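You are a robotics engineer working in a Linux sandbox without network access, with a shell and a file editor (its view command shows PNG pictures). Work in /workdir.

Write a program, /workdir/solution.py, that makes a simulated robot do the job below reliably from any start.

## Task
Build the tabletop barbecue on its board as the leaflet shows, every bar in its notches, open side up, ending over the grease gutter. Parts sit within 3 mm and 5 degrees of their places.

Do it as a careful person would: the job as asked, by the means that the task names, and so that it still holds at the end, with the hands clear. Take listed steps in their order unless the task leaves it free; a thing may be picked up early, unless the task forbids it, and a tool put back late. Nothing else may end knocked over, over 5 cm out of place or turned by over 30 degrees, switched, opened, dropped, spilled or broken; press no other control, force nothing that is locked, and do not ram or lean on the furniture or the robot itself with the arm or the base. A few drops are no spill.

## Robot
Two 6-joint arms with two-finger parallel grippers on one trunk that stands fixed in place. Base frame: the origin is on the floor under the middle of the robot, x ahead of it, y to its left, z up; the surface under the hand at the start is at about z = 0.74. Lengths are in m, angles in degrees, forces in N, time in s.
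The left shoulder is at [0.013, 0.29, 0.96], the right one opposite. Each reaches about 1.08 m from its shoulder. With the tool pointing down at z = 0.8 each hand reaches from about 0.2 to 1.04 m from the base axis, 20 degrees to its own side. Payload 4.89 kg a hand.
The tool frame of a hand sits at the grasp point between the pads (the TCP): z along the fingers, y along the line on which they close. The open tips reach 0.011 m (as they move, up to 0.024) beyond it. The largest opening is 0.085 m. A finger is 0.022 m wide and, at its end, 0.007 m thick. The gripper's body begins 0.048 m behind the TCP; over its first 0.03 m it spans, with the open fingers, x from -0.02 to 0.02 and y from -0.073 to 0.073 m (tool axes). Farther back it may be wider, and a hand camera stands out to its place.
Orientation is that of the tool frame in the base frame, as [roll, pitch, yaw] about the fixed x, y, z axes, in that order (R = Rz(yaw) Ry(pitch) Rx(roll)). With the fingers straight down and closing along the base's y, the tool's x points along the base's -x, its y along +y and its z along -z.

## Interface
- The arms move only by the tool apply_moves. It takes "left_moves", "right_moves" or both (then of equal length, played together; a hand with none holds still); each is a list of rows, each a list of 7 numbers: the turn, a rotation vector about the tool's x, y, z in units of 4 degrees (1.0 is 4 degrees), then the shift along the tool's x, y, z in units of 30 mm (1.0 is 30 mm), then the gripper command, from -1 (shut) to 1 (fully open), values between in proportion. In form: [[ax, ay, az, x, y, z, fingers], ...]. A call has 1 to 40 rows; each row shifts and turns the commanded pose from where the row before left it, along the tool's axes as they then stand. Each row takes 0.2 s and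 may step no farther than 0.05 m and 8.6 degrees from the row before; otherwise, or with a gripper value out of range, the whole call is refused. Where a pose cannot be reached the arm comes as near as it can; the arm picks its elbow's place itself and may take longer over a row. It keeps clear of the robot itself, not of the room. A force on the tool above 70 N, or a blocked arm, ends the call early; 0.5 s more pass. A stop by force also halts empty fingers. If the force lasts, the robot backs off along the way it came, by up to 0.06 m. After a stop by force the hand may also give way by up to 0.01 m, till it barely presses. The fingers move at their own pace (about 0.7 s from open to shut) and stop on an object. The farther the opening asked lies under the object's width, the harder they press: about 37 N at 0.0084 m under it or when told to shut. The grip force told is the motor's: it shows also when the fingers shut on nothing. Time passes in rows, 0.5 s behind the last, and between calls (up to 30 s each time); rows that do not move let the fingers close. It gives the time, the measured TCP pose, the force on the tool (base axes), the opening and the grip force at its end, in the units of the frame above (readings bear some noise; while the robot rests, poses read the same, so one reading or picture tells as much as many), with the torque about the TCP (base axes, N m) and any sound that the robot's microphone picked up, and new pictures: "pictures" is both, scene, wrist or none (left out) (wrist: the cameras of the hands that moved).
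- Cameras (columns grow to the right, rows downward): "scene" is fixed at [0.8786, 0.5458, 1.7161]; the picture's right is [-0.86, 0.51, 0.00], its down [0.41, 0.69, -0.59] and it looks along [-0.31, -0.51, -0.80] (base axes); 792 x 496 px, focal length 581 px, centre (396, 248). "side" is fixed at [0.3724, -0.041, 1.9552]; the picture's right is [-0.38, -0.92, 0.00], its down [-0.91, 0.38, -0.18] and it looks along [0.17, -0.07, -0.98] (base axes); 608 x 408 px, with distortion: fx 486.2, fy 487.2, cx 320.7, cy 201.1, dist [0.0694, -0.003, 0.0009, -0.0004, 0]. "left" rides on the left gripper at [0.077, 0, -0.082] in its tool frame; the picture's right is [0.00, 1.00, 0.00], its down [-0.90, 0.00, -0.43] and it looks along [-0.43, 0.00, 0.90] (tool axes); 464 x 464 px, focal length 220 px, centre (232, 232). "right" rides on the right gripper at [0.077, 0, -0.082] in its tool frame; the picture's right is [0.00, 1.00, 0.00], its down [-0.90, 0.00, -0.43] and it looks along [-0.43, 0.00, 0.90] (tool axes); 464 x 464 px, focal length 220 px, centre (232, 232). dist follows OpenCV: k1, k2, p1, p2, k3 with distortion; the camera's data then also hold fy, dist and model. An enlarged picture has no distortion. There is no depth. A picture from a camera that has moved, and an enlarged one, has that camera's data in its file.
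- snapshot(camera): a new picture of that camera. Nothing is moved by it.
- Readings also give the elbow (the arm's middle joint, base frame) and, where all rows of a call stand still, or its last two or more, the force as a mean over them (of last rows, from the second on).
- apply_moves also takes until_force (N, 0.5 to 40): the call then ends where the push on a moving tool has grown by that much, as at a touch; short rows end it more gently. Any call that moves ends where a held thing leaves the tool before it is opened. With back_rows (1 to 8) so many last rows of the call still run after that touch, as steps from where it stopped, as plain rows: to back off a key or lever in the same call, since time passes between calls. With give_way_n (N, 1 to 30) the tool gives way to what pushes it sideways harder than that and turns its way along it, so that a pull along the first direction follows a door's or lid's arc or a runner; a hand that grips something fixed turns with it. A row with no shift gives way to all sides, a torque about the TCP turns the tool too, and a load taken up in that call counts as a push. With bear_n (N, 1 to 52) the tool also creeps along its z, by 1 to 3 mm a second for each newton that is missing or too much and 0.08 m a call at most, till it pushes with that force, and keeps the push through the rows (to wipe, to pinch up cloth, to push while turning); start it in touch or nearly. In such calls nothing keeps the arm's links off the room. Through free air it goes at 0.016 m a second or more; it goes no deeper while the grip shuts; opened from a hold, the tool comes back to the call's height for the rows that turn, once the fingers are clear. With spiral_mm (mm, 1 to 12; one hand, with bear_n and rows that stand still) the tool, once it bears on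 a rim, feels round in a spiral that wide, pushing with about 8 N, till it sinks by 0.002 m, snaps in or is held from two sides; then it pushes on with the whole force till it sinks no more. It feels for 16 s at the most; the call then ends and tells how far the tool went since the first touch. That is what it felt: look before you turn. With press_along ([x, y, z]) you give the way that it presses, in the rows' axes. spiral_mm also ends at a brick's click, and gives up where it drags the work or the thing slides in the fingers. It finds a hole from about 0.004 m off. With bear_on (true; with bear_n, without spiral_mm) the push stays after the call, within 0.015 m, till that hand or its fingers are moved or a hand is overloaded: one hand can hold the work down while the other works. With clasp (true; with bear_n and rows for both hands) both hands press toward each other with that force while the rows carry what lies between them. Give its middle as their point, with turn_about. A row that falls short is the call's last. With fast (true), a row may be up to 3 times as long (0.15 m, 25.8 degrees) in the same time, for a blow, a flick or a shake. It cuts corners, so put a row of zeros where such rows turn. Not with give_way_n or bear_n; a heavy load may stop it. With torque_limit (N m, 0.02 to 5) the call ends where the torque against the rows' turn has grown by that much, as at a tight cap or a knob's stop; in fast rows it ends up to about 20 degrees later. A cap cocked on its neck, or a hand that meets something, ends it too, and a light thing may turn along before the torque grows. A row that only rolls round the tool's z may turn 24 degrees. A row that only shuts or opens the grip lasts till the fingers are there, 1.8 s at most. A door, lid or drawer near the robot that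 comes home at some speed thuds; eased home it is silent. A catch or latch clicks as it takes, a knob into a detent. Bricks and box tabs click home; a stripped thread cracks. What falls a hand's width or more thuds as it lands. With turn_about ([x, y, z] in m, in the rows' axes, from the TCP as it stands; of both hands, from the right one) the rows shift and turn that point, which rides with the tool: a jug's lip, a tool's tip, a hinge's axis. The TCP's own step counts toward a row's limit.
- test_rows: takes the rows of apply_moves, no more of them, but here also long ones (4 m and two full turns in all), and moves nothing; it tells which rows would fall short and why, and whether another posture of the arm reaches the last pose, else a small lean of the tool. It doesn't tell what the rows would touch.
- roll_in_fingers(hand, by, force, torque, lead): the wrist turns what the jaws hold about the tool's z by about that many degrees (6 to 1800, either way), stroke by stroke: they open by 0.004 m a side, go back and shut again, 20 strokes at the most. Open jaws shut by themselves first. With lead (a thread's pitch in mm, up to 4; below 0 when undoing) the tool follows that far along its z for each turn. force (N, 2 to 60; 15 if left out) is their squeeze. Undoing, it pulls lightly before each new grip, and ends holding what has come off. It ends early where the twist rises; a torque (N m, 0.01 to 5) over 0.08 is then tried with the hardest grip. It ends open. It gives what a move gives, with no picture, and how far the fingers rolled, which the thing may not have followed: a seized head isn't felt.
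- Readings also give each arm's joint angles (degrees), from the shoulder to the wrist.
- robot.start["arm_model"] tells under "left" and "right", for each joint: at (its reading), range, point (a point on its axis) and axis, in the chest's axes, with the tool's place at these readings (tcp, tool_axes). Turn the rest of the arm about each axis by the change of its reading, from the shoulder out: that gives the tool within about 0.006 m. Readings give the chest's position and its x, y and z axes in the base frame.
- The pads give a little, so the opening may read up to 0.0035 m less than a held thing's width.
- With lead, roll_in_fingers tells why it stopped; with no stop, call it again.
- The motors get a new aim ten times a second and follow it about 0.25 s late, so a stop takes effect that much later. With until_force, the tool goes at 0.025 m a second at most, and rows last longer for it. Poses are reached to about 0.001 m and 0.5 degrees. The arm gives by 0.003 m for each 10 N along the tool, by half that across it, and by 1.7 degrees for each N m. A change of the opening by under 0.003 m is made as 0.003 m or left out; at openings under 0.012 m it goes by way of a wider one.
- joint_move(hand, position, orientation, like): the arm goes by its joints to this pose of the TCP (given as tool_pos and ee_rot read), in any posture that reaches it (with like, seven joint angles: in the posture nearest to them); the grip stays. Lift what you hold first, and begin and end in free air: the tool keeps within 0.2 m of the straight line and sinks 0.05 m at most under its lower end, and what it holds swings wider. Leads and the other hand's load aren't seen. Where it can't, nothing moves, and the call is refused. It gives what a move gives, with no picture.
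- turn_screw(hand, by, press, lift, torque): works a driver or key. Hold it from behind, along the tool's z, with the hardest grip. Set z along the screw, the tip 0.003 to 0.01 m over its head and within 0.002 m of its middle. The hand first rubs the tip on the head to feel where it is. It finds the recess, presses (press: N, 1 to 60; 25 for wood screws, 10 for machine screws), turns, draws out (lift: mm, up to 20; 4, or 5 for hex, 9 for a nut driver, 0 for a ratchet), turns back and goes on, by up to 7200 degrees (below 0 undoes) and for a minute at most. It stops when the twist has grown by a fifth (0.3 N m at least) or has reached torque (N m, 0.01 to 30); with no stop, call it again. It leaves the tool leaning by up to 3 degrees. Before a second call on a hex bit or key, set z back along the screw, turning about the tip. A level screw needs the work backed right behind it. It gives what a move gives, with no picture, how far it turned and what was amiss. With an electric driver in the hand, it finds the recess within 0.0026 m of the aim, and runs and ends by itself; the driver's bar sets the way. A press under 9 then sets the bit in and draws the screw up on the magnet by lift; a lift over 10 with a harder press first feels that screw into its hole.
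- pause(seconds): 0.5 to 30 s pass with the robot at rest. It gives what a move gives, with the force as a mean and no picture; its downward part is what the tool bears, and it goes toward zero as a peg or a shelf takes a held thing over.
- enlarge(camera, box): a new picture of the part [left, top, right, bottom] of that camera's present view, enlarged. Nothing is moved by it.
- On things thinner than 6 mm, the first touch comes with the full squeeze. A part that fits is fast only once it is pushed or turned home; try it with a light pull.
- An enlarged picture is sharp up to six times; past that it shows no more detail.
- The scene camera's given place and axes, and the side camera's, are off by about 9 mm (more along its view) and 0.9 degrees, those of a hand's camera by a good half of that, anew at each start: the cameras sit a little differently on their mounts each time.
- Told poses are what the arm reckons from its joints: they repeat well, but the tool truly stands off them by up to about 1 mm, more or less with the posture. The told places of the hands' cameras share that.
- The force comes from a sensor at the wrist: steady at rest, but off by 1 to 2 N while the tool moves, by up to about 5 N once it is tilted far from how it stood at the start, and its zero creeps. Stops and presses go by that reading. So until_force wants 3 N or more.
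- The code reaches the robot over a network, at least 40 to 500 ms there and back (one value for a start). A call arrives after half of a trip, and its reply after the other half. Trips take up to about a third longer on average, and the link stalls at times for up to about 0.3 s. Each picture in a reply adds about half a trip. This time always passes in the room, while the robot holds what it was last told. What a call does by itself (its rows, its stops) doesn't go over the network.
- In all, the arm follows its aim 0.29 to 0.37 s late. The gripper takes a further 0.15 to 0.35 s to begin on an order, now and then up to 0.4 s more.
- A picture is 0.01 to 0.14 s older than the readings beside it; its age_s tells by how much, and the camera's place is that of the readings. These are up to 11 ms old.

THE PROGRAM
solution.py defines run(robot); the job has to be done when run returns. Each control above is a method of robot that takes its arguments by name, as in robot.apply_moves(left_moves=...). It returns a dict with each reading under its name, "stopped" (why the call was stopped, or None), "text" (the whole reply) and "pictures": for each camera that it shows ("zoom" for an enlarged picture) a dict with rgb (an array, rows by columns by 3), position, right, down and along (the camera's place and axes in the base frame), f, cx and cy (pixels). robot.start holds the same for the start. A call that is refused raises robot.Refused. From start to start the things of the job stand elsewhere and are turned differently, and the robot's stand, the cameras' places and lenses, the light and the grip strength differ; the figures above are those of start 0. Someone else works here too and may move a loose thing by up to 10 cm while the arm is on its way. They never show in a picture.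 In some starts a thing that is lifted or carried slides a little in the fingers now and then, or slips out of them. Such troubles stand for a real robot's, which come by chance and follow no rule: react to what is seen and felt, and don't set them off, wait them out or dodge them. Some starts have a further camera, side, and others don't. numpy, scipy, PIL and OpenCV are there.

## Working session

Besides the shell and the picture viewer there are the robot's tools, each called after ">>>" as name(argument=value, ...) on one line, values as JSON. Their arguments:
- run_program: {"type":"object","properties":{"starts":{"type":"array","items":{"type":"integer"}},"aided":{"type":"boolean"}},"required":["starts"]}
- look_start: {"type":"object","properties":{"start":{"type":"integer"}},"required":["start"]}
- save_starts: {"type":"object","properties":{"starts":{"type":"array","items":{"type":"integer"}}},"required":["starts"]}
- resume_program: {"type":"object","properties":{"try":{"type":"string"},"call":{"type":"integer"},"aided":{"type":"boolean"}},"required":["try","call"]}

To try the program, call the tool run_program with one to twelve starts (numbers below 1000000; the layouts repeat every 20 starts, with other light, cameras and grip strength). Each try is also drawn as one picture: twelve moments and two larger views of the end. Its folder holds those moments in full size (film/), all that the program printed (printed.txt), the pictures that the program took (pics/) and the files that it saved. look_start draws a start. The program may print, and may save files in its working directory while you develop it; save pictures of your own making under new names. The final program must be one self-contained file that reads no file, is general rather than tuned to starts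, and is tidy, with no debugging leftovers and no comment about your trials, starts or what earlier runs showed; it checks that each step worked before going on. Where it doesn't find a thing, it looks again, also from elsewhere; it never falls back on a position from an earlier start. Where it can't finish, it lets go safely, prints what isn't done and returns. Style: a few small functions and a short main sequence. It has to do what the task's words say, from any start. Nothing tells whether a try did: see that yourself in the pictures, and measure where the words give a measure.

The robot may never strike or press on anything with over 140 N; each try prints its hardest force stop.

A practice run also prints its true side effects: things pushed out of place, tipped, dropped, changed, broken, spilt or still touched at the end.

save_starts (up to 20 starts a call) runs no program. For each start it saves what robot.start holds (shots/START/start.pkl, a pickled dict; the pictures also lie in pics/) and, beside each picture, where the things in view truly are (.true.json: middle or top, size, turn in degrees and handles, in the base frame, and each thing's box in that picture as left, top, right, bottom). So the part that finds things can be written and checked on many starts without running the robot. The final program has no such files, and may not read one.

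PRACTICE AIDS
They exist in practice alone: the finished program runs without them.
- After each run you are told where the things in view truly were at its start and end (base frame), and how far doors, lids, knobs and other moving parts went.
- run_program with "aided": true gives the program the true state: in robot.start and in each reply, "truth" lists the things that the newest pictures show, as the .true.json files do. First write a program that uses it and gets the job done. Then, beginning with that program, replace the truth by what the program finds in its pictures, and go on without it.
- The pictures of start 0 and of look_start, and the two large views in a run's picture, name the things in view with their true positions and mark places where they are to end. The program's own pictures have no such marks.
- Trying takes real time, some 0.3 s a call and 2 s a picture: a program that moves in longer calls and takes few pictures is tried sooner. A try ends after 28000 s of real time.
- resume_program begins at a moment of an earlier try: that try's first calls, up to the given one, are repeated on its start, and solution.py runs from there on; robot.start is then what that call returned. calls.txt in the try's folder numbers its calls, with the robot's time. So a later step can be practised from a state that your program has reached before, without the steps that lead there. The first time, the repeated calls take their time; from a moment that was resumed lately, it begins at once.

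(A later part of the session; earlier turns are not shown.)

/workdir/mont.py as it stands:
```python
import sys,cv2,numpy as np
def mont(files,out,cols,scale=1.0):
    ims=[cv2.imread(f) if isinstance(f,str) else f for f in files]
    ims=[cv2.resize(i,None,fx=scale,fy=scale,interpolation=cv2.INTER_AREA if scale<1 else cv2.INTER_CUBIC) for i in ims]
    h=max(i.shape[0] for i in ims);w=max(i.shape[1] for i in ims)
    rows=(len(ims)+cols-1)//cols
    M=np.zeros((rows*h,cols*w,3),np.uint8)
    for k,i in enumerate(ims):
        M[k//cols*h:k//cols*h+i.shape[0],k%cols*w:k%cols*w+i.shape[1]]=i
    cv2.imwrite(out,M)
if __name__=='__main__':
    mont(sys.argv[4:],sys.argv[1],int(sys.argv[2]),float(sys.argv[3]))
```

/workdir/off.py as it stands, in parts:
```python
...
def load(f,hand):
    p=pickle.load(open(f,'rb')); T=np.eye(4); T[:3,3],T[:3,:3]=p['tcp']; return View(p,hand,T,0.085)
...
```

```bash
cd /workdir && cat src/c_vision.py && cat off.py t1.py t2.py
```

```text
# ---------------------------------------------------------------- seeing

MOUNT = shift(0.077, 0, -0.082) @ turn("y", -25.42) @ turn("z", 90)
SLOPES = 12


def edge_field(image):
    """Edge strength (0 to 1) and doubled direction of a colour picture, as complex numbers."""
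    detail = image - cv2.GaussianBlur(image, (0, 0), 4)
    slope = (cv2.Sobel(detail, -1, 1, 0) + 1j * cv2.Sobel(detail, -1, 0, 1)) / np.float32(8)
    plain = (cv2.Sobel(image, -1, 1, 0) + 1j * cv2.Sobel(image, -1, 0, 1)) / np.float32(8)
    light = cv2.GaussianBlur(image.mean(2), (0, 0), 2) + 25
    power = np.maximum((slope * plain.conj()).real.sum(2), 0) / light ** 2
    field = (plain ** 2).sum(2)
    field = cv2.GaussianBlur(field.real, (0, 0), 0.6) + 1j * cv2.GaussianBlur(field.imag, (0, 0), 0.6)
    return field / (abs(field) + 1e-6) * 1.3 * power / (power + 0.8 * cv2.GaussianBlur(power, (0, 0), 2.5) + 0.04 ** 2)


def sample(image, pixels, smooth=cv2.INTER_LINEAR):
    return cv2.remap(image, pixels.astype(np.float32), None, smooth, borderMode=cv2.BORDER_REPLICATE)


class View:
    """A picture from a hand's camera. It follows that hand's camera calibration."""

    def __init__(self, picture, hand, tool, opening):
        self.hand, self.tool, self.fingers = hand, tool, hand_shape(round(opening / MM))
        self.focal, self.centre = picture["f"], np.array([picture["cx"], picture["cy"]]) - 0.5
        self.image = cv2.GaussianBlur(picture["rgb"].astype(np.float32), (0, 0), 0.7)
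        self.size = np.array(self.image.shape[1::-1])
        redness = np.log((self.image[..., 0] + 8) / (self.image[..., 1] + 8))
        green = redness[(redness < -0.02) & (self.image[..., 1] > 70)]
        self.tint = redness - (np.median(green) if len(green) > 2000 else -0.12)

    @property
    def camera(self):
        return self.tool @ self.hand.mount

    def edges(self):
        """One map of edge strength for each direction."""
        field = edge_field(self.image)
        turns = np.exp(-2j * np.pi * np.arange(SLOPES) / SLOPES).astype(np.complex64)
        return np.array([np.clip(2 * (field * t).real - abs(field), 0, 1) * 255 for t in turns], np.uint8)

    def project(self, points):
        """Pixels of points that are given in the camera's frame."""
        return points[..., :2] / np.maximum(points[..., 2:], 0.005) * self.focal + self.centre

    def shows(self, points, others):
        pixels = self.project(apply(inv(self.camera), points))
        shown = ((pixels > 2) & (pixels < self.size - 3)).all(1)
        for shape, pose in [(self.fingers, self.tool), *others]:
            frame = self.project(apply(inv(self.camera) @ pose, shape.corners))
            doubt = shown & ((pixels > frame.min(0)) & (pixels < frame.max(0))).all(1)
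            if doubt.any():
                shown[doubt] = ~shape.hides(apply(inv(pose), self.camera[:3, 3]), apply(inv(pose), points[doubt]))
        return shown


class Sketch:
    """The edges and surface spots of a thing that one view should show at a pose."""

    def __init__(self, view, kind, pose, others, most=400):
        self.view, self.kind, seen = view, kind, inv(view.camera) @ pose
        eye = inv(seen)[:3, 3]
        index = kind.outline(eye, most)
        index = index[view.shows(apply(pose, kind.points[index]), [(kind, pose), *others])]
        self.points = kind.points[index]
        self.pixels = view.project(apply(seen, self.points))
        runs = view.project(apply(seen, self.points + kind.tangents[index] * kind.lengths[index, None])) - self.pixels
        self.along = unit(runs)
        self.across = self.along[:, ::-1] * (1, -1)
        self.slopes = np.round(np.arctan2(*self.across.T[::-1]) / np.pi * SLOPES).astype(int) % SLOPES
        self.weights = norm(runs, axis=1) * kind.rarity[index]
        spots = kind.spots[((unit(eye - kind.spots) * kind.spot_normals).sum(1) > 0.2)
                           & (kind.spot_normals @ pose[2, :3] > 0.5)][:most // 4]
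        self.spots = spots[view.shows(apply(pose, spots), [(kind, pose), *others])]

    def support(self, poses, slack=0):
        """For each pose, the share of edges found in the picture and of spots with the right tint."""
        view = self.view
        seen = (inv(view.camera) @ poses).astype(np.float32)

        def cells(points):
            pixels = view.project(points.astype(np.float32) @ seen[:, :3, :3].transpose(0, 2, 1) + seen[:, None, :3, 3])
            return np.clip(np.rint(pixels), 0, view.size - 1).astype(int).transpose(2, 0, 1)

        u, v = cells(self.points)
        found = view.edges[self.slopes, v, u]
        for step in (-slack, slack) if slack else ():
            du, dv = np.rint(self.across * step).astype(int).T
            found = np.maximum(found, view.edges[self.slopes, (v + dv) % view.size[1], (u + du) % view.size[0]])
        u, v = cells(self.spots)
        right = (view.tint[v, u] > self.kind.tint[0]) & (view.tint[v, u] < self.kind.tint[1])
        return np.array([found @ self.weights / self.weights.sum() / 255, (right.sum(1) + 0.5) / (len(self.spots) + 0.5)])

    def snap(self, reach):
        """Find the nearest picture edge across each drawn edge, within reach pixels."""
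        steps = np.arange(-reach - 1, reach + 1.01, 0.5)
        lines = self.pixels[:, None] + self.across[:, None] * steps[:, None]
        colours = sum(sample(self.view.image, lines + s * self.along[:, None], cv2.INTER_CUBIC) for s in (-1.5, 0, 1.5))
        slope = norm(colours[:, 2:] - colours[:, :-2], axis=2) / (colours.mean((1, 2))[:, None] + 75)
        before, at, after, steps = slope[:, :-2], slope[:, 1:-1], slope[:, 2:], steps[2:-2]
        merit = ((at > before) & (at >= after) & (at > 0.03)) * at / (at + 0.08)
        best = np.arange(len(at)), (merit * np.exp(-(1.3 * steps / reach) ** 2)).argmax(1)
        bend = np.minimum(before[best] - 2 * at[best] + after[best], -1e-6)
        offsets = steps[best[1]] + np.clip((before[best] - after[best]) / bend / 4, -0.5, 0.5)
        self.found, self.trust = self.pixels + self.across * offsets[:, None], merit[best]

    def misses(self, seen):
        return ((self.view.project(apply(seen, self.points)) - self.found) * self.across).sum(1)


def sketches_of(kind, pose, views, others, most=400):
    return [s for s in (Sketch(view, kind, pose, others, most) for view in views) if len(s.points) > 12]


def support(sketches, poses, slack=0):
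    return np.average([s.support(poses, slack) for s in sketches], 0, [s.weights.sum() for s in sketches])


def likeness(kind, pose, views, others=()):
    """From 0 to 1: how well the views bear out that such a thing is at that pose."""
    sketches = sketches_of(kind, pose, views, others)
    if not sketches:
        return 0.0
    edges, tint = support(sketches, pose[None], 1)[:, 0]
    return edges * min(1.0, 0.25 + tint)


def solve_step(sketches, seen_at, x, reach):
    """One robust Gauss-Newton step on x (in units of its leeway); seen_at(sketch, x) is the pose in the camera."""
    system, pull = np.eye(len(x)) * 4, x * 4
    for sketch in sketches:
        sketch.snap(reach)
        misses = sketch.misses(seen_at(sketch, x))
        slopes = np.array([sketch.misses(seen_at(sketch, x + dx)) - misses for dx in np.eye(len(x)) * 1e-3]) / 1e-3
        weights = sketch.trust / (1 + (3 * misses / reach) ** 2) * 150 * sketch.weights / sketch.weights.sum()
        system, pull = system + (slopes * weights) @ slopes.T, pull + (slopes * weights) @ misses
    return x - np.linalg.solve(system, pull)


def leeway(x=0, y=0, z=0, roll=0, pitch=0, yaw=0):
    """How far a pose may be off, from mm and degrees."""
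    return np.r_[np.array([x, y, z]) * MM, np.radians([roll, pitch, yaw])]


def fit(kind, guess, views, room, others=(), pivot=None, crowd=600):
    """The pose near guess that matches the views best. room is its leeway in the pivot's frame."""
    pivot = guess @ kind.middle if pivot is None else pivot
    random, x = np.random.default_rng(0), np.zeros(6)

    def pose_at(x):
        return pivot @ twist(x * room) @ inv(pivot) @ guess

    sketches = sketches_of(kind, guess, views, others, 200)
    if sketches and crowd:
        tries = np.vstack([x, random.uniform(-1, 1, (crowd, 6)), random.normal(0, 0.25, (crowd // 2, 6))])
        for spread in (0.25, 0.15, 0.08, 0.04, 0.02, 0):
            edges, tint = support(sketches, pose_at(tries))
            best = tries[np.argsort(0.01 * (tries ** 2 * (room > 0)).sum(1) - edges - 0.5 * tint)[:12]]
            tries = np.vstack([best, best.repeat(crowd // 24, 0) + random.normal(0, spread, (crowd // 24 * 12, 6))])
        x = best[0]
    for reach in (3, 2, 2):
        sketches = sketches_of(kind, pose_at(x), views, others)
        x = solve_step(sketches, lambda s, x: inv(s.view.camera) @ pose_at(x), x, reach)
    return pose_at(x)


def calibrate(hand, views, board):
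    """Find how the hand's camera sits on its mount from views of the board; returns the board's pose."""
    room = np.r_[leeway(20, 20, 20, 2, 2, 2), leeway(30, 30, yaw=10)]
    x = np.zeros(12)

    def poses_at(x):
        return MOUNT @ twist((x * room)[:6]), board @ twist((x * room)[6:])

    def seen_at(sketch, x):
        mount, pose = poses_at(x)
        return inv(sketch.view.tool @ mount) @ pose

    for reach in (20, 16, 12, 10, 8, 6, 4, 3, 2, 2):
        x = solve_step(sketches_of(BOARD, poses_at(x)[1], views, ()), seen_at, x, reach)
        hand.mount = poses_at(x)[0]
    return poses_at(x)[1]


class Chart:
    """The views merged into maps of the table seen from above, leaving out the things already known."""

    CELL, CORNER, CELLS = 2.5 * MM, np.array([0.2, -0.9]), (400, 720)

    def __init__(self, views):
        self.views, self.levels = views, {}

    def level(self, height):
        """Edges and tint as they are if everything lies at that height."""
        key = round(height / (6 * MM))
        if key not in self.levels:
            grid = np.dstack([*(np.indices(self.CELLS) * self.CELL + self.CORNER[:, None, None]),
                              np.full(self.CELLS, height)]).astype(np.float32)
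            edges, tint, total = 0, 0, 1e-3
            for view in self.views:
                points = cv2.transform(grid, inv(view.camera)[:3])
                pixels = view.project(points)
                clear = np.zeros(view.size[::-1], np.float32)
                clear[3:-3, 3:-3] = 1
                for triangle in view.project(apply(inv(view.hand.mount), view.fingers.triangles)):
                    cv2.fillConvexPoly(clear, triangle.astype(np.int32), 0)
                weight = sample(cv2.erode(clear, np.ones((9, 9))), pixels) / (points ** 2).sum(2) ** 4
                edges = edges + weight * edge_field(sample(view.image, pixels))
                tint, total = tint + weight * sample(view.tint, pixels), total + weight
            self.levels[key] = edges / total, tint / total
        return self.levels[key]

    def free(self, known):
        free = np.ones(self.CELLS, np.uint8)
        for kind, pose in known:
            for triangle in (apply(pose, kind.triangles)[..., :2] - self.CORNER) / self.CELL:
                cv2.fillConvexPoly(free, np.rint(triangle[:, ::-1]).astype(np.int32), 0)
        return cv2.erode(free, np.ones((3, 3)))

    def guesses(self, kind, rest, known, count):
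        """The likeliest poses of a thing that lies as rest, shifted and turned about the vertical."""
        height = rest[2, 3] + kind.level if lean(rest) < 1 else apply(rest, kind.corners)[:, 2].max() - 2 * MM
        edges, tint = self.level(height)
        free = self.free(known)
        tinted = ((tint > kind.tint[0]) & (tint < kind.tint[1])) * free
        maps = fft.fft2(np.array([edges * free, tinted], np.complex64))
        eye = apply(inv(rest), (0.01, 0.02, 9))
        index = kind.outline(eye, 2000)
        index = index[~kind.hides(eye, kind.points[index], 1e-4)]
        points, tangents = apply(rest, kind.points[index]), kind.tangents[index] @ rest[:3, :3].T
        strokes = -(tangents[:, 1] + 1j * tangents[:, 0]) ** 2 * kind.lengths[index] * kind.rarity[index]
        strokes *= np.exp(-((points[:, 2] - height) / 0.03) ** 2)
        spots = apply(rest, kind.spots[~kind.hides(eye, kind.spots, 1e-4)])
        spots = spots[spots[:, 2] < height + 0.05]
        best, best_yaw = np.full(self.CELLS, -9, np.float32), np.zeros(self.CELLS)
        for yaw in range(0, 360 // len(kind.twins) if lean(rest) < 1 else 360, 3):
            stamps = np.zeros((2, *self.CELLS), np.complex64)
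            values = strokes / abs(strokes).sum() * np.exp(-2j * np.radians(yaw)), 0.5 / len(spots)
            for stamp, places, value in zip(stamps, (points, spots), values):
                np.add.at(stamp, tuple(np.rint(apply(turn("z", yaw), places)[:, :2].T / self.CELL).astype(int)), value)
            score = fft.ifft2((maps * fft.fft2(stamps).conj()).sum(0)).real
            best_yaw[score > best] = yaw
            best = np.maximum(best, score)
        peaks = np.argwhere(best == cv2.dilate(best, np.ones((9, 9))))
        peaks = sorted(map(tuple, peaks), key=lambda cell: -best[cell])[:count]
        return [shift(*(self.CORNER + np.array(cell) * self.CELL)) @ turn("z", best_yaw[cell]) @ rest for cell in peaks]

    def best_views(self, kind, pose, count=3):
        points = apply(pose, kind.spots[:40])
        return sorted(self.views, key=lambda view: -view.shows(points, ()).sum()
                      / norm(view.camera[:3, 3] - pose[:3, 3]) ** 2)[:count]
import pickle,glob,time,sys,types,os
os.environ['OMP_NUM_THREADS']=os.environ['OPENBLAS_NUM_THREADS']='1'
for f in sorted(glob.glob('/workdir/src/[a-y]_*.py')): exec(compile(open(f).read(),f,'exec'))
cv2.setNumThreads(1)
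from mont import mont
KN={'grill board':BOARD,'grill leg':LEG,'black firebox':FIREBOX,'coal grate':GRATE,'copper grease gutter':GUTTER,'notched rail':RAIL,'grill bar':BAR}
def tpose(t):
    k=KN[t['name']]; T=shift(*t['centre'])@turn('z',t['yaw']+90*(k is BAR))@inv(k.middle)
    return k,T@shift(0,0.016*(k is FIREBOX),0)
def load(f,hand):
    p=pickle.load(open(f,'rb')); T=np.eye(4); T[:3,3],T[:3,:3]=p['tcp']; return View(p,hand,T,0.085)
def err(kind,pose,truth):
    c=[T for k,T in truth if k is kind]
    if not c: return pose[:2,3].round(3).tolist(),round(heading(pose))
    T=min(c,key=lambda T:apart(T,pose)[0]); m=180 if len(kind.twins)>1 else 360
    return (((pose@kind.middle)[:3,3]-(T@kind.middle)[:3,3])*1000).round(1).tolist(),round(float((heading(pose)-heading(T)+m/2)%m-m/2),1)
def overlay(v,items,k=2,others=()):
    im=cv2.resize(np.clip(v.image[...,::-1],0,255).astype(np.uint8),None,fx=k,fy=k,interpolation=cv2.INTER_CUBIC)
    for kind,pose in items:
        for u in (Sketch(v,kind,pose,others,1000).pixels+0.5)*k-0.5:
            cv2.circle(im,tuple(int(x) for x in np.round(u*16)),12,(255,255,0),-1,cv2.LINE_AA,4)
    return im
from off import *
for s in sys.argv[1:]:
    d=f'runs/005_start{s}/'; truth=[tpose(t) for t in pickle.load(open(d+'truth.pkl','rb'))]; t0=time.time()
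    H={h:types.SimpleNamespace(mount=MOUNT) for h in ('left','right')}
    S={h:[load(d+f's_{h}{i}.pkl',H[h]) for i in range(8)] for h in H}
    b=Chart(S['left']).guesses(BOARD,shift(z=TABLE),[],1)[0]; print('==',s,'board',err(BOARD,b,truth),round(time.time()-t0,1))
    for h in H:
        vs=[load(d+f'c_{h}{i}.pkl',H[h]) for i in range(3)]+Chart(S[h]).best_views(BOARD,b)
        b=calibrate(H[h],vs,b); m=inv(MOUNT)@H[h].mount
        print(h,err(BOARD,b,truth),(m[:3,3]*1000).round(1),np.degrees(Rotation.from_matrix(m[:3,:3]).as_rotvec()).round(2),[round(float(likeness(BOARD,b,[v])),2) for v in vs],round(time.time()-t0,1))
    pickle.dump({h:H[h].mount for h in H},open(d+'mounts.pkl','wb'))
    ch=Chart(S['left']+S['right']); known=[(BOARD,b)]
    for kind,zs,n,want in ((LEAFLET,[0],3,1),(FIREBOX,[0],2,1),(GRATE,[0],3,1),(GUTTER,[0],3,1),(STAND,[0],3,1),(HOLDER,[0],3,1),(BAR,[0,0.012],8,6),(RACK,[0],3,1)):
        out=[]
        for z in zs:
            for i,g in enumerate(ch.guesses(kind,shift(z=TABLE+z),known,n)):
              for g in ([g,g@turn('z',180)] if kind is FIREBOX else [g]):
                vs=ch.best_views(kind,g); p=fit(kind,g,vs,leeway(12,8,yaw=4),known,crowd=240); out.append((likeness(kind,p,vs,known),i,p))
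        out.sort(key=lambda o:-o[0]); keep=[]
        for o in out:
            if kind is not BAR or all(abs((inv(k[2])@o[2])[1,3])>0.016 or abs((inv(k[2])@o[2])[0,3])>0.15 for k in keep): keep.append(o)
        print(kind.name,[(round(float(q),2),i,err(kind,p,truth)) for q,i,p in keep[:want+1]],round(time.time()-t0,1))
        known+=[(kind,o[2]) for o in keep[:want]]
    mont([overlay(v,known,1.5) for v in (S['right'][2],S['right'][6],S['left'][3])]+[cv2.cvtColor((abs(ch.level(0.756)[0])*230).astype(np.uint8),8)],f'v/t{s}.png',2)
from off import *
def extra(truth):
    L=[T for k,T in truth if k is LEG]; R=[T for k,T in truth if k is RAIL]
    a=L[0].copy(); a[:3,3]=np.mean([T[:3,3] for T in L],0); a[2,3]=TABLE
    b=R[0].copy(); b[:3,3]=np.mean([T[:3,3] for T in R],0); b[2,3]=TABLE
    return truth+[(HOLDER,a),(STAND,b)]
def setup(s):
    d=f'runs/005_start{s}/'; truth=extra([tpose(t) for t in pickle.load(open(d+'truth.pkl','rb'))])
    H={h:types.SimpleNamespace(mount=MOUNT) for h in ('left','right')}
    S={h:[load(d+f's_{h}{i}.pkl',H[h]) for i in range(8)] for h in H}
    b=truth[0][1]
    for h in H:
        vs=[load(d+f'c_{h}{i}.pkl',H[h]) for i in range(3)]+Chart(S[h]).best_views(BOARD,b)
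        calibrate(H[h],vs,b)
    return truth,S['left']+S['right']
STARTS=[21,23,25,27,29,30,31,32,35,36,37,39]
if __name__=='__main__':
  for s in STARTS:
    truth,V=setup(s); ch=Chart(V); row=[]
    for kind in (FIREBOX,BAR,STAND,HOLDER,GUTTER,BOARD):
        C=[]
        for k,T in truth:
            if k is not kind: continue
            for v in ch.best_views(k,T):
                sk=Sketch(v,k,T,[t for t in truth if t[1] is not T]); px=v.project(apply(inv(v.camera)@T,sk.spots))
                if not len(px): continue
                L=np.log(v.image+8); g=(abs(v.tint)<0.04)&(v.image[...,1]>70); L=L-np.median(L[g],0); c=sample(L,px[None])[0]
                C.append(np.c_[c[:,0]-c[:,1],c[:,0]-c[:,2]])
        C=np.vstack(C); q=(np.percentile(C,[10,90],axis=0)*100).round().astype(int); row.append(f'{kind.name[:9]} {q[0,0]}..{q[1,0]}/{q[0,1]}..{q[1,1]}')
    print(s,' | '.join(row))
```

```bash
cd /workdir && cat lib0.py && cat solution.py && cat mont.py && ls runs runs/005_start21 shots shots/0 shots/0/pics
```

```text
import numpy as np, cv2, pickle, json
from scipy.spatial.transform import Rotation as Rot
def Rof(e): return Rot.from_euler('xyz',e,degrees=True).as_matrix()
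def down(yaw,pitch=0):
    # tool x points along azimuth yaw+180; pitch>0 leans the fingers toward azimuth yaw
    return Rot.from_euler('z',yaw,degrees=True).as_matrix()@Rot.from_euler('y',-pitch,degrees=True).as_matrix()@np.diag([-1.,1,-1])
CAM=np.array([0.077,0,-0.082]); CAX=np.array([-0.4293,0,0.9032])
class B:
    def __init__(s,robot):
        s.r=robot; s.last=robot.start; s.g={'left':1,'right':1}; s.n=0
    def pose(s,h): return np.array(s.last[h+'_tool_pos']),Rof(s.last[h+'_ee_rot'])
    def rows(s,h,p,R,g,step=0.04,ang=8):
        p0,R0=s.pose(h); p=np.array(p,float)
        rv=Rot.from_matrix(R0.T@R).as_rotvec(); n=int(max(1,np.ceil(np.linalg.norm(p-p0)/step),np.ceil(np.degrees(np.linalg.norm(rv))/ang)))
        out=[];Rc=R0
        for i in range(n):
            out.append([*(np.degrees(rv)/n/4),*(Rc.T@(p-p0)/n/0.03),g]); Rc=Rc@Rot.from_rotvec(rv/n).as_matrix()
        return [[float(x) for x in r] for r in out]
    def go(s,h,p,R=None,g=None,step=0.04,**k):
        if R is None: R=s.pose(h)[1]
        if g is not None: s.g[h]=g
        rows=s.rows(h,p,R,s.g[h],step)
        for i in range(0,len(rows),40):
            s.last=s.r.apply_moves(**{h+'_moves':rows[i:i+40]},**k)
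            if s.last['stopped']: break
        q,Q=s.pose(h)
        print('go',h,np.round(p,4),'err',np.round((q-p)*1000,1),round(np.degrees(Rot.from_matrix(Q.T@R).magnitude()),2),s.last['stopped'],s.last[h+'_contact_force'],s.last[h+'_grip_width'],s.last[h+'_joint angles'],s.last['time'])
        return s.last
    def view(s,h,target,dist,yaw,pitch):
        R=down(yaw,pitch); p=np.array(target)-R@CAX*dist-R@CAM
        return s.go(h,p,R)
    def zoom(s,h,P,half,name):
        p,R=s.pose(h); c=p+R@CAM; d=R.T@(np.array(P)-c)
        z=d@CAX; u=232+219.9*d[1]/z; v=232+219.9*(d@[-0.9032,0,-0.4293])/z; r=219.9*half/z
        box=[max(0,u-r),max(0,v-r),min(464,u+r),min(464,v+r)]
        o=s.r.enlarge(camera=h,box=[int(round(b)) for b in box]); s.save(o,'zoom',name,h); return o
    def snap(s,h,name):
        o=s.r.snapshot(camera=h); s.save(o,h,name,h); return o
    def save(s,o,k,name,h):
        pic=dict(o['pictures'][k]); 
        if h in s.g: pic['tcp']=s.pose(h)
        pic['truth']=o.get('truth')
        pickle.dump(pic,open(name+'.pkl','wb')); cv2.imwrite(name+'.png',pic['rgb'][...,::-1])
import numpy as np, cv2, pickle, json
from scipy.spatial.transform import Rotation as Rot
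def Rof(e): return Rot.from_euler('xyz',e,degrees=True).as_matrix()
def down(yaw,pitch=0):
    # tool x points along azimuth yaw+180; pitch>0 leans the fingers toward azimuth yaw
    return Rot.from_euler('z',yaw,degrees=True).as_matrix()@Rot.from_euler('y',-pitch,degrees=True).as_matrix()@np.diag([-1.,1,-1])
CAM=np.array([0.077,0,-0.082]); CAX=np.array([-0.4293,0,0.9032])
class B:
    def __init__(s,robot):
        s.r=robot; s.last=robot.start; s.g={'left':1,'right':1}; s.n=0
    def pose(s,h): return np.array(s.last[h+'_tool_pos']),Rof(s.last[h+'_ee_rot'])
    def rows(s,h,p,R,g,step=0.04,ang=8):
        p0,R0=s.pose(h); p=np.array(p,float)
        rv=Rot.from_matrix(R0.T@R).as_rotvec(); n=int(max(1,np.ceil(np.linalg.norm(p-p0)/step),np.ceil(np.degrees(np.linalg.norm(rv))/ang)))
        out=[];Rc=R0
        for i in range(n):
            out.append([*(np.degrees(rv)/n/4),*(Rc.T@(p-p0)/n/0.03),g]); Rc=Rc@Rot.from_rotvec(rv/n).as_matrix()
        return [[float(x) for x in r] for r in out]
    def go(s,h,p,R=None,g=None,step=0.04,**k):
        if R is None: R=s.pose(h)[1]
        if g is not None: s.g[h]=g
        rows=s.rows(h,p,R,s.g[h],step)
        for i in range(0,len(rows),40):
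            s.last=s.r.apply_moves(**{h+'_moves':rows[i:i+40]},**k)
            if s.last['stopped']: break
        q,Q=s.pose(h)

        return s.last
    def view(s,h,target,dist,yaw,pitch):
        R=down(yaw,pitch); p=np.array(target)-R@CAX*dist-R@CAM
        return s.go(h,p,R)
    def zoom(s,h,P,half,name):
        p,R=s.pose(h); c=p+R@CAM; d=R.T@(np.array(P)-c)
        z=d@CAX; u=232+219.9*d[1]/z; v=232+219.9*(d@[-0.9032,0,-0.4293])/z; r=219.9*half/z
        box=[max(0,u-r),max(0,v-r),min(464,u+r),min(464,v+r)]
        o=s.r.enlarge(camera=h,box=[int(round(b)) for b in box]); s.save(o,'zoom',name,h); return o
    def snap(s,h,name):
        o=s.r.snapshot(camera=h); s.save(o,h,name,h); return o
    def save(s,o,k,name,h):
        pic=dict(o['pictures'][k]); 
        if h in s.g: pic['tcp']=s.pose(h)
        pic['truth']=o.get('truth')
        pickle.dump(pic,open(name+'.pkl','wb'))
def run(robot):
    b=B(robot); truth=robot.start['truth']
    C=[t for t in truth if 'board' in t['name']][0]['centre']
    def shot(h,p,R,name):
        rows=b.rows(h,p,R,1,0.048)+[[0,0,0,0,0,0,1]]*2
        b.last=o=robot.apply_moves(**{h+'_moves':rows},pictures='wrist'); b.save(o,h,name,h)
        if o['stopped']: print(name,o['stopped'])
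    b.go('right',[0.45,-0.55,1.03],down(0))
    for h,s in (('left',1),('right',-1)):
        for i,(x,y,pit) in enumerate([(.5,.52,0),(.8,.56,10),(.65,.42,0),(.8,.32,10),(.5,.28,0),(.65,.16,0),(.78,.06,10),(.5,.03,0)]):
            shot(h,[x,s*y,1.02],down(0,pit),f's_{h}{i}')
        for i,(yaw,z) in enumerate([(-90,.96),(0,.88),(90,.96)]):
            shot(h,[C[0],C[1],z],down(yaw-s*25),f'c_{h}{i}')
        if s>0: b.go(h,[0.45,0.55,1.03],down(0))
    pickle.dump(truth,open('truth.pkl','wb'))
import sys,cv2,numpy as np
def mont(files,out,cols,scale=1.0):
    ims=[cv2.imread(f) if isinstance(f,str) else f for f in files]
    ims=[cv2.resize(i,None,fx=scale,fy=scale,interpolation=cv2.INTER_AREA if scale<1 else cv2.INTER_CUBIC) for i in ims]
    h=max(i.shape[0] for i in ims);w=max(i.shape[1] for i in ims)
    rows=(len(ims)+cols-1)//cols
    M=np.zeros((rows*h,cols*w,3),np.uint8)
    for k,i in enumerate(ims):
        M[k//cols*h:k//cols*h+i.shape[0],k%cols*w:k%cols*w+i.shape[1]]=i
    cv2.imwrite(out,M)
if __name__=='__main__':
    mont(sys.argv[4:],sys.argv[1],int(sys.argv[2]),float(sys.argv[3]))
runs:
002_start0
003_start0
004_start0
005_start21
005_start23
005_start25
005_start27
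005_start29
005_start30
005_start31
005_start32
005_start35
005_start36
005_start37
005_start39

runs/005_start21:
c_left0.pkl
c_left1.pkl
c_left2.pkl
c_right0.pkl
c_right1.pkl
c_right2.pkl
calls.txt
film
film.png
mounts.pkl
pics
printed.txt
s_left0.pkl
s_left1.pkl
s_left2.pkl
s_left3.pkl
s_left4.pkl
s_left5.pkl
s_left6.pkl
s_left7.pkl
s_right0.pkl
s_right1.pkl
s_right2.pkl
s_right3.pkl
s_right4.pkl
s_right5.pkl
s_right6.pkl
s_right7.pkl
solution.py
truth.pkl

shots:
0
1
10
11
12
13
14
15
16
17
18
19
2
3
4
5
6
7
8
9

shots/0:
pics
start.pkl

shots/0/pics:
000_left.json
000_left.png
000_left.true.json
000_right.json
000_right.png
000_right.true.json
000_scene.json
000_scene.png
000_scene.true.json
000_side.json
000_side.png
000_side.true.json
```

View /workdir/start0/pics/000_scene.png

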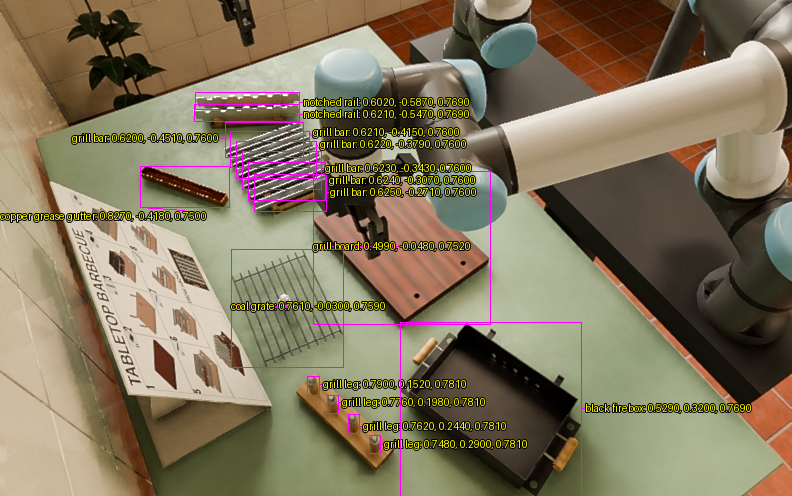

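```bash
cd /workdir && ls v | tail -50; python3 -c "
import pickle,json
d=pickle.load(open('shots/0/start.pkl','rb'))
print(d.keys()); print(json.dumps(d['arm_model']))
for s in range(20):
    d=pickle.load(open(f'shots/{s}/start.pkl','rb'))
    print(s,d['left_tool_pos'],d['right_tool_pos'],d['chest position'],list(d['pictures']), d['left_ee_rot'],d['right_ee_rot'])
"
```

```text
a.png
b.png
c.png
t21.png
t37.png
dict_keys(['stopped', 'text', 'time', 'left_tool_pos', 'left_ee_rot', 'left_contact_force', 'left_wrist_torque', 'left_grip_width', 'left_finger_force', 'left_joint angles', 'left_elbow', 'right_tool_pos', 'right_ee_rot', 'right_contact_force', 'right_wrist_torque', 'right_grip_width', 'right_finger_force', 'right_joint angles', 'right_elbow', 'chest position', 'chest axes', 'pictures', 'arm_model'])
{"left": {"at": [20.01, 26.11, 0.0, 76.28, 102.39, 89.98, 20.02], "range": [[-170.0, 170.0], [-95.0, 112.0], [0.0, 0.0], [2.0, 164.0], [-66.0, 273.0], [-170.0, 170.0], [-175.0, 175.0]], "point": [[0.06, 0.42, 0.0], [0.0128, 0.2903, 0.0], [0.0128, 0.2903, 0.0], [0.2333, 0.3494, 0.3816], [0.5931, 0.2184, 0.2976], [0.5496, 0.0991, 0.2976], [0.6436, 0.0648, 0.1976]], "axis": [[0.0, 0.0, -1.0], [0.3422, 0.9396, 0.0], [0.0, 0.0, 0.0], [0.3422, 0.9396, 0.0], [-0.3422, -0.9396, 0.0], [0.9396, -0.3422, 0.0001], [0.0, 0.0003, 1.0]], "slides": [false, false, false, false, false, false, false], "tcp": [0.6436, 0.0648, 0.0555], "tool_axes": [[-1.0, -0.0001, 0.0], [-0.0001, 1.0, -0.0003], [0.0, -0.0003, -1.0]]}, "right": {"at": [-15.95, 8.33, 0.0, 93.23, 101.56, 90.01, -15.95], "range": [[-170.0, 170.0], [-95.0, 112.0], [0.0, 0.0], [2.0, 164.0], [-66.0, 273.0], [-170.0, 170.0], [-175.0, 175.0]], "point": [[0.06, -0.42, 0.0], [0.0979, -0.2873, 0.0], [0.0979, -0.2873, 0.0], [0.1212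, -0.4302, 0.4205], [0.4904, -0.5357, 0.3419], [0.5253, -0.4136, 0.3419], [0.6214, -0.4411, 0.2419]], "axis": [[0.0, 0.0, 1.0], [0.2748, 0.9615, 0.0], [0.0, 0.0, 0.0], [0.2748, 0.9615, 0.0], [-0.2748, -0.9615, 0.0], [-0.9615, 0.2748, 0.0002], [-0.0002, 0.0, -1.0]], "slides": [false, false, false, false, false, false, false], "tcp": [0.6214, -0.4411, 0.0998], "tool_axes": [[-1.0, 0.0, 0.0002], [0.0, 1.0, 0.0], [-0.0002, 0.0, -1.0]]}}
0 [0.6437, 0.0647, 1.0155] [0.6214, -0.4411, 1.0599] [0.0, 0.0001, 0.9602] ['scene', 'right', 'left', 'side'] [-180.0, 0.0, 180.0] [-180.0, 0.0, -180.0]
1 [0.5406, 0.1473, 1.055] [0.6495, -0.3759, 1.034] [0.0001, -0.0, 0.96] ['scene', 'right', 'left', 'side'] [-180.0, 0.0, -180.0] [-179.9, 0.0, 180.0]
2 [0.6391, 0.1753, 1.0455] [0.5592, -0.3816, 1.054] [0.0001, -0.0, 0.9601] ['scene', 'right', 'left', 'side'] [180.0, 0.0, 180.0] [-179.9, 0.1, -180.0]
3 [0.5471, 0.1202, 1.0333] [0.4963, -0.3995, 1.0069] [-0.0001, 0.0001, 0.9601] ['scene', 'right', 'left', 'side'] [180.0, 0.0, 179.9] [180.0, 0.0, -180.0]
4 [0.5726, 0.216, 1.0721] [0.5672, -0.2695, 1.0377] [0.0001, -0.0001, 0.9599] ['scene', 'right', 'left', 'side'] [180.0, 0.0, -180.0] [-180.0, 0.0, 180.0]
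5 [0.635, 0.2439, 1.0348] [0.7081, -0.3596, 1.0369] [-0.0001, 0.0001, 0.96] ['scene', 'right', 'left', 'side'] [-180.0, 0.0, -180.0] [-179.8, 0.1, -180.0]
6 [0.5374, 0.3015, 1.0341] [0.5995, -0.1817, 1.005] [0.0, 0.0001, 0.9598] ['scene', 'right', 'left', 'side'] [-179.9, -0.1, -179.9] [179.9, -0.1, 180.0]
7 [0.7101, 0.2857, 1.0033] [0.5244, -0.1982, 1.0234] [0.0, -0.0, 0.96] ['scene', 'right', 'left', 'side'] [-180.0, 0.0, 180.0] [180.0, 0.0, 180.0]
8 [0.6203, 0.2612, 1.0335] [0.6403, -0.2898, 1.0215] [-0.0, -0.0001, 0.96] ['scene', 'right', 'left', 'side'] [180.0, 0.0, 180.0] [-180.0, -0.1, 180.0]
9 [0.5661, 0.2026, 1.0698] [0.6063, -0.319, 1.0498] [-0.0001, -0.0002, 0.9601] ['scene', 'right', 'left', 'side'] [180.0, 0.0, 180.0] [180.0, 0.0, -180.0]
10 [0.5006, 0.2521, 1.0394] [0.6305, -0.2595, 0.9894] [0.0, -0.0, 0.9599] ['scene', 'right', 'left', 'side'] [-180.0, 0.0, 179.9] [180.0, 0.0, -180.0]
11 [0.5513, 0.102, 1.0556] [0.5391, -0.3541, 1.0738] [0.0001, 0.0001, 0.9599] ['scene', 'right', 'left', 'side'] [180.0, 0.0, 179.9] [-180.0, -0.1, 179.8]
12 [0.5904, 0.2104, 1.083] [0.6031, -0.3209, 1.033] [-0.0001, 0.0, 0.96] ['scene', 'right', 'left', 'side'] [180.0, 0.0, 180.0] [180.0, 0.0, 180.0]
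13 [0.5458, 0.1268, 1.011] [0.6879, -0.3931, 0.9896] [-0.0001, 0.0, 0.96] ['scene', 'right', 'left', 'side'] [180.0, -0.1, 180.0] [-180.0, 0.0, 180.0]
14 [0.5712, 0.2255, 1.0563] [0.6379, -0.2401, 1.0379] [-0.0001, -0.0, 0.9599] ['scene', 'right', 'left', 'side'] [-180.0, 0.0, -180.0] [-180.0, 0.1, 179.9]
15 [0.5238, 0.1997, 1.077] [0.5125, -0.2268, 0.99] [0.0, -0.0, 0.9599] ['scene', 'right', 'left', 'side'] [180.0, 0.0, -180.0] [180.0, 0.0, 180.0]
16 [0.5728, 0.2284, 0.9872] [0.5362, -0.1624, 1.0373] [-0.0, 0.0, 0.9601] ['scene', 'right', 'left', 'side'] [-180.0, 0.0, -180.0] [180.0, 0.0, -180.0]
17 [0.5453, 0.2528, 0.9886] [0.5329, -0.1743, 0.9968] [-0.0001, 0.0002, 0.96] ['scene', 'right', 'left', 'side'] [-180.0, 0.0, 180.0] [-180.0, 0.0, 180.0]
18 [0.6071, 0.1364, 1.07] [0.56, -0.3398, 0.9989] [-0.0001, -0.0002, 0.9601] ['scene', 'right', 'left', 'side'] [180.0, -0.1, 180.0] [180.0, 0.0, 179.9]
19 [0.5267, 0.1902, 1.0473] [0.665, -0.3925, 0.9891] [0.0002, -0.0002, 0.96] ['scene', 'right', 'left', 'side'] [180.0, 0.0, -179.9] [180.0, -0.1, 180.0]
```

```bash
cd /workdir && (python3 t1.py 21 25 > /tmp/a.txt & python3 t1.py 37 30 > /tmp/b.txt; wait; cat /tmp/a.txt /tmp/b.txt)
```

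```text
== 21 board ([1.5, -1.5, -0.0], -1.0) 2.2
left ([-0.1, 0.2, -0.0], 0.1) [-0.1 -2.4  4. ] [ 0.12  0.21 -0.1 ] [0.94, 0.95, 0.96, 0.94, 0.93, 0.89] 2.6
right ([-0.2, 0.5, -0.0], 0.0) [ 0.5 -3.3 -1.4] [ 0.21 -0.15  0.13] [0.91, 0.94, 0.91, 0.92, 0.9, 0.83] 3.1
leaflet [(0.81, 0, ([0.87, 0.002], 0)), (0.54, 1, ([1.071, -0.003], 180))] 5.7
firebox [(0.76, 0, ([0.2, 1.1, -0.0], -0.4)), (0.72, 0, ([-0.0, 1.2, -0.0], 179.5))] 7.9
coal grate [(0.68, 0, ([0.4, 0.1, -0.0], 0.2)), (0.58, 2, ([16.5, -0.9, -0.0], 0.2))] 9.5
grease gutter [(0.7, 0, ([-1.3, 0.5, 0.0], -0.2)), (0.43, 1, ([-393.6, -305.0, 0.0], 79.7))] 10.3
rail stand [(0.41, 1, ([0.487, -0.74], -1)), (0.41, 2, ([0.439, -0.739], 0))] 11.4
leg holder [(0.7, 0, ([0.84, 0.32], 61)), (0.45, 1, ([0.72, -0.721], 0))] 13.1
grill bar [(0.68, 1, ([0.7, 0.6, 0.0], -0.0)), (0.65, 0, ([-0.0, 0.7, 0.0], -0.3)), (0.64, 6, ([-26.1, -1.5, 1.0], 2.6)), (0.6, 2, ([-0.0, 1.1, 0.0], -0.2)), (0.56, 2, ([-41.6, -64.1, -12.0], 7.1)), (0.4, 3, ([355.6, 666.1, -11.0], 89.2)), (0.25, 5, ([212.2, -215.4, 12.0], -76.0))] 18.1
bar rack [(0.36, 0, ([0.738, 0.759], 90)), (0.28, 1, ([0.764, -0.81], -1))] 19.2
== 25 board ([4.5, 2.0, 0.0], 0.0) 1.6
left ([-0.0, -0.2, 0.0], -0.2) [-1.4  0.4 -4.1] [ 0.67 -0.02 -0.31] [0.89, 0.9, 0.92, 0.9, 0.87, 0.83] 2.1
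right ([0.0, 0.2, 0.0], -0.3) [3.8 1.6 3.2] [ 0.18 -0.07 -0.05] [0.89, 0.92, 0.93, 0.92, 0.83, 0.82] 2.6
leaflet [(0.36, 2, ([0.624, -0.599], 90)), (0.33, 1, ([0.511, -0.599], 90))] 4.7
firebox [(0.75, 0, ([-0.8, -0.1, -0.0], -0.1)), (0.72, 0, ([-1.0, -0.0, 0.0], 179.8))] 7.0
coal grate [(0.7, 0, ([0.3, 1.3, 0.0], 0.5)), (0.63, 1, ([16.5, 2.3, 0.0], 0.5))] 9.3
grease gutter [(0.74, 0, ([0.1, 0.3, 0.0], -0.1)), (0.52, 1, ([-257.7, 992.8, 0.0], -81.9))] 9.8
rail stand [(0.43, 0, ([0.91, -0.639], 0)), (0.29, 1, ([0.69, 0.839], 0))] 10.4
leg holder [(0.7, 0, ([0.801, 0.324], 102)), (0.52, 2, ([0.655, -0.708], 90))] 12.8
grill bar [(0.67, 1, ([0.3, 0.5, -0.0], -0.1)), (0.66, 6, ([-0.0, 0.5, -0.0], 0.1)), (0.66, 5, ([0.6, -1.2, -0.0], 0.0)), (0.65, 0, ([0.1, 0.7, -0.0], -0.2)), (0.62, 7, ([-0.1, 0.6, -0.0], -0.2)), (0.6, 4, ([0.4, 1.2, -0.0], -0.2)), (0.54, 6, ([5.3, 17.4, -12.0], -0.1))] 16.3
bar rack [(0.27, 1, ([0.479, -0.736], 0)), (0.25, 0, ([0.53, -0.686], 90))] 16.8
== 37 board ([-5.5, -3.5, 0.0], 1.0) 1.8
left ([-0.6, 0.3, 0.0], -0.5) [ 6.3  1.9 -1.4] [-0.46 -0.25 -0.21] [0.91, 0.91, 0.94, 0.92, 0.92, 0.93] 2.4
right ([-0.2, 0.4, 0.0], -0.5) [ 0.  -0.9  1.8] [-0.19 -0.12  0.05] [0.93, 0.94, 0.95, 0.88, 0.86, 0.78] 2.8
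leaflet [(0.93, 0, ([0.915, 0.152], 0)), (0.73, 2, ([1.115, 0.151], 179))] 5.4
firebox [(0.77, 0, ([-0.6, -0.2, 0.0], 0.0)), (0.73, 0, ([-0.6, -0.1, 0.0], 180.0))] 7.5
coal grate [(0.7, 0, ([-0.0, -0.1, 0.0], -0.5)), (0.64, 1, ([-16.2, -0.5, 0.0], -0.5))] 9.0
grease gutter [(0.75, 0, ([1.2, 0.2, 0.0], -0.3)), (0.52, 1, ([-372.2, -608.1, 0.0], -28.5))] 9.6
rail stand [(0.48, 0, ([0.408, -0.59], 0)), (0.46, 2, ([0.458, -0.59], 0))] 10.2
leg holder [(0.69, 2, ([0.666, -0.646], 90)), (0.53, 1, ([0.713, -0.646], 90))] 12.7
grill bar [(0.76, 1, ([0.1, -0.1, 0.0], -0.1)), (0.71, 4, ([-0.1, 0.1, 0.0], 0.1)), (0.68, 0, ([0.5, -0.1, -0.0], -0.3)), (0.67, 2, ([0.4, 0.1, -0.0], -0.5)), (0.62, 1, ([41.1, 548.5, -0.0], 85.6)), (0.54, 3, ([-109.6, -100.3, -12.0], -5.1)), (0.32, 5, ([157.7, -222.4, 0.0], 89.7))] 17.7
bar rack [(0.32, 0, ([0.783, -0.662], 0)), (0.23, 1, ([0.799, -0.701], 0))] 18.4
== 30 board ([-3.5, -11.5, 0.0], 1.0) 1.4
left ([-0.6, 0.3, 0.0], 0.0) [5.6 1.9 3.4] [-0.22  0.72  0.55] [0.95, 0.97, 0.95, 0.92, 0.93, 0.9] 2.0
right ([-0.4, 0.3, 0.0], 0.2) [0.3 3.4 4.8] [-0.05 -0.32 -0.72] [0.91, 0.94, 0.93, 0.87, 0.84, 0.85] 2.4
leaflet [(0.91, 2, ([0.97, 0.049], 0)), (0.49, 1, ([1.072, -0.86], -179))] 4.4
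firebox [(0.75, 0, ([-1.0, -0.1, 0.0], -0.3)), (0.71, 0, ([-0.9, -0.1, 0.0], 179.7))] 7.0
coal grate [(0.71, 0, ([-1.1, -0.1, -0.0], 0.1)), (0.61, 1, ([15.0, -0.6, -0.0], 0.1))] 8.7
grease gutter [(0.73, 0, ([-0.9, 0.3, 0.0], 0.0)), (0.3, 1, ([-146.5, 1024.6, 0.0], 84.7))] 9.3
rail stand [(0.4, 2, ([0.74, -0.69], 0)), (0.37, 0, ([0.786, -0.688], 0))] 9.9
leg holder [(0.73, 1, ([0.46, 0.769], 1)), (0.73, 0, ([0.936, 0.375], 76))] 11.4
grill bar [(0.7, 1, ([0.2, -0.2, 0.0], 0.5)), (0.69, 7, ([0.3, 0.4, -0.0], 0.2)), (0.68, 4, ([0.2, -1.2, -0.0], -0.2)), (0.66, 3, ([0.1, 0.9, -0.0], 0.3)), (0.65, 5, ([0.3, -0.1, -0.0], -0.3)), (0.64, 0, ([155.2, 490.8, -12.0], 80.2)), (0.55, 4, ([406.0, 442.2, -12.0], -85.0))] 14.5
bar rack [(0.37, 0, ([0.413, -0.705], 90)), (0.37, 1, ([0.464, -0.712], 90))] 15.3
```

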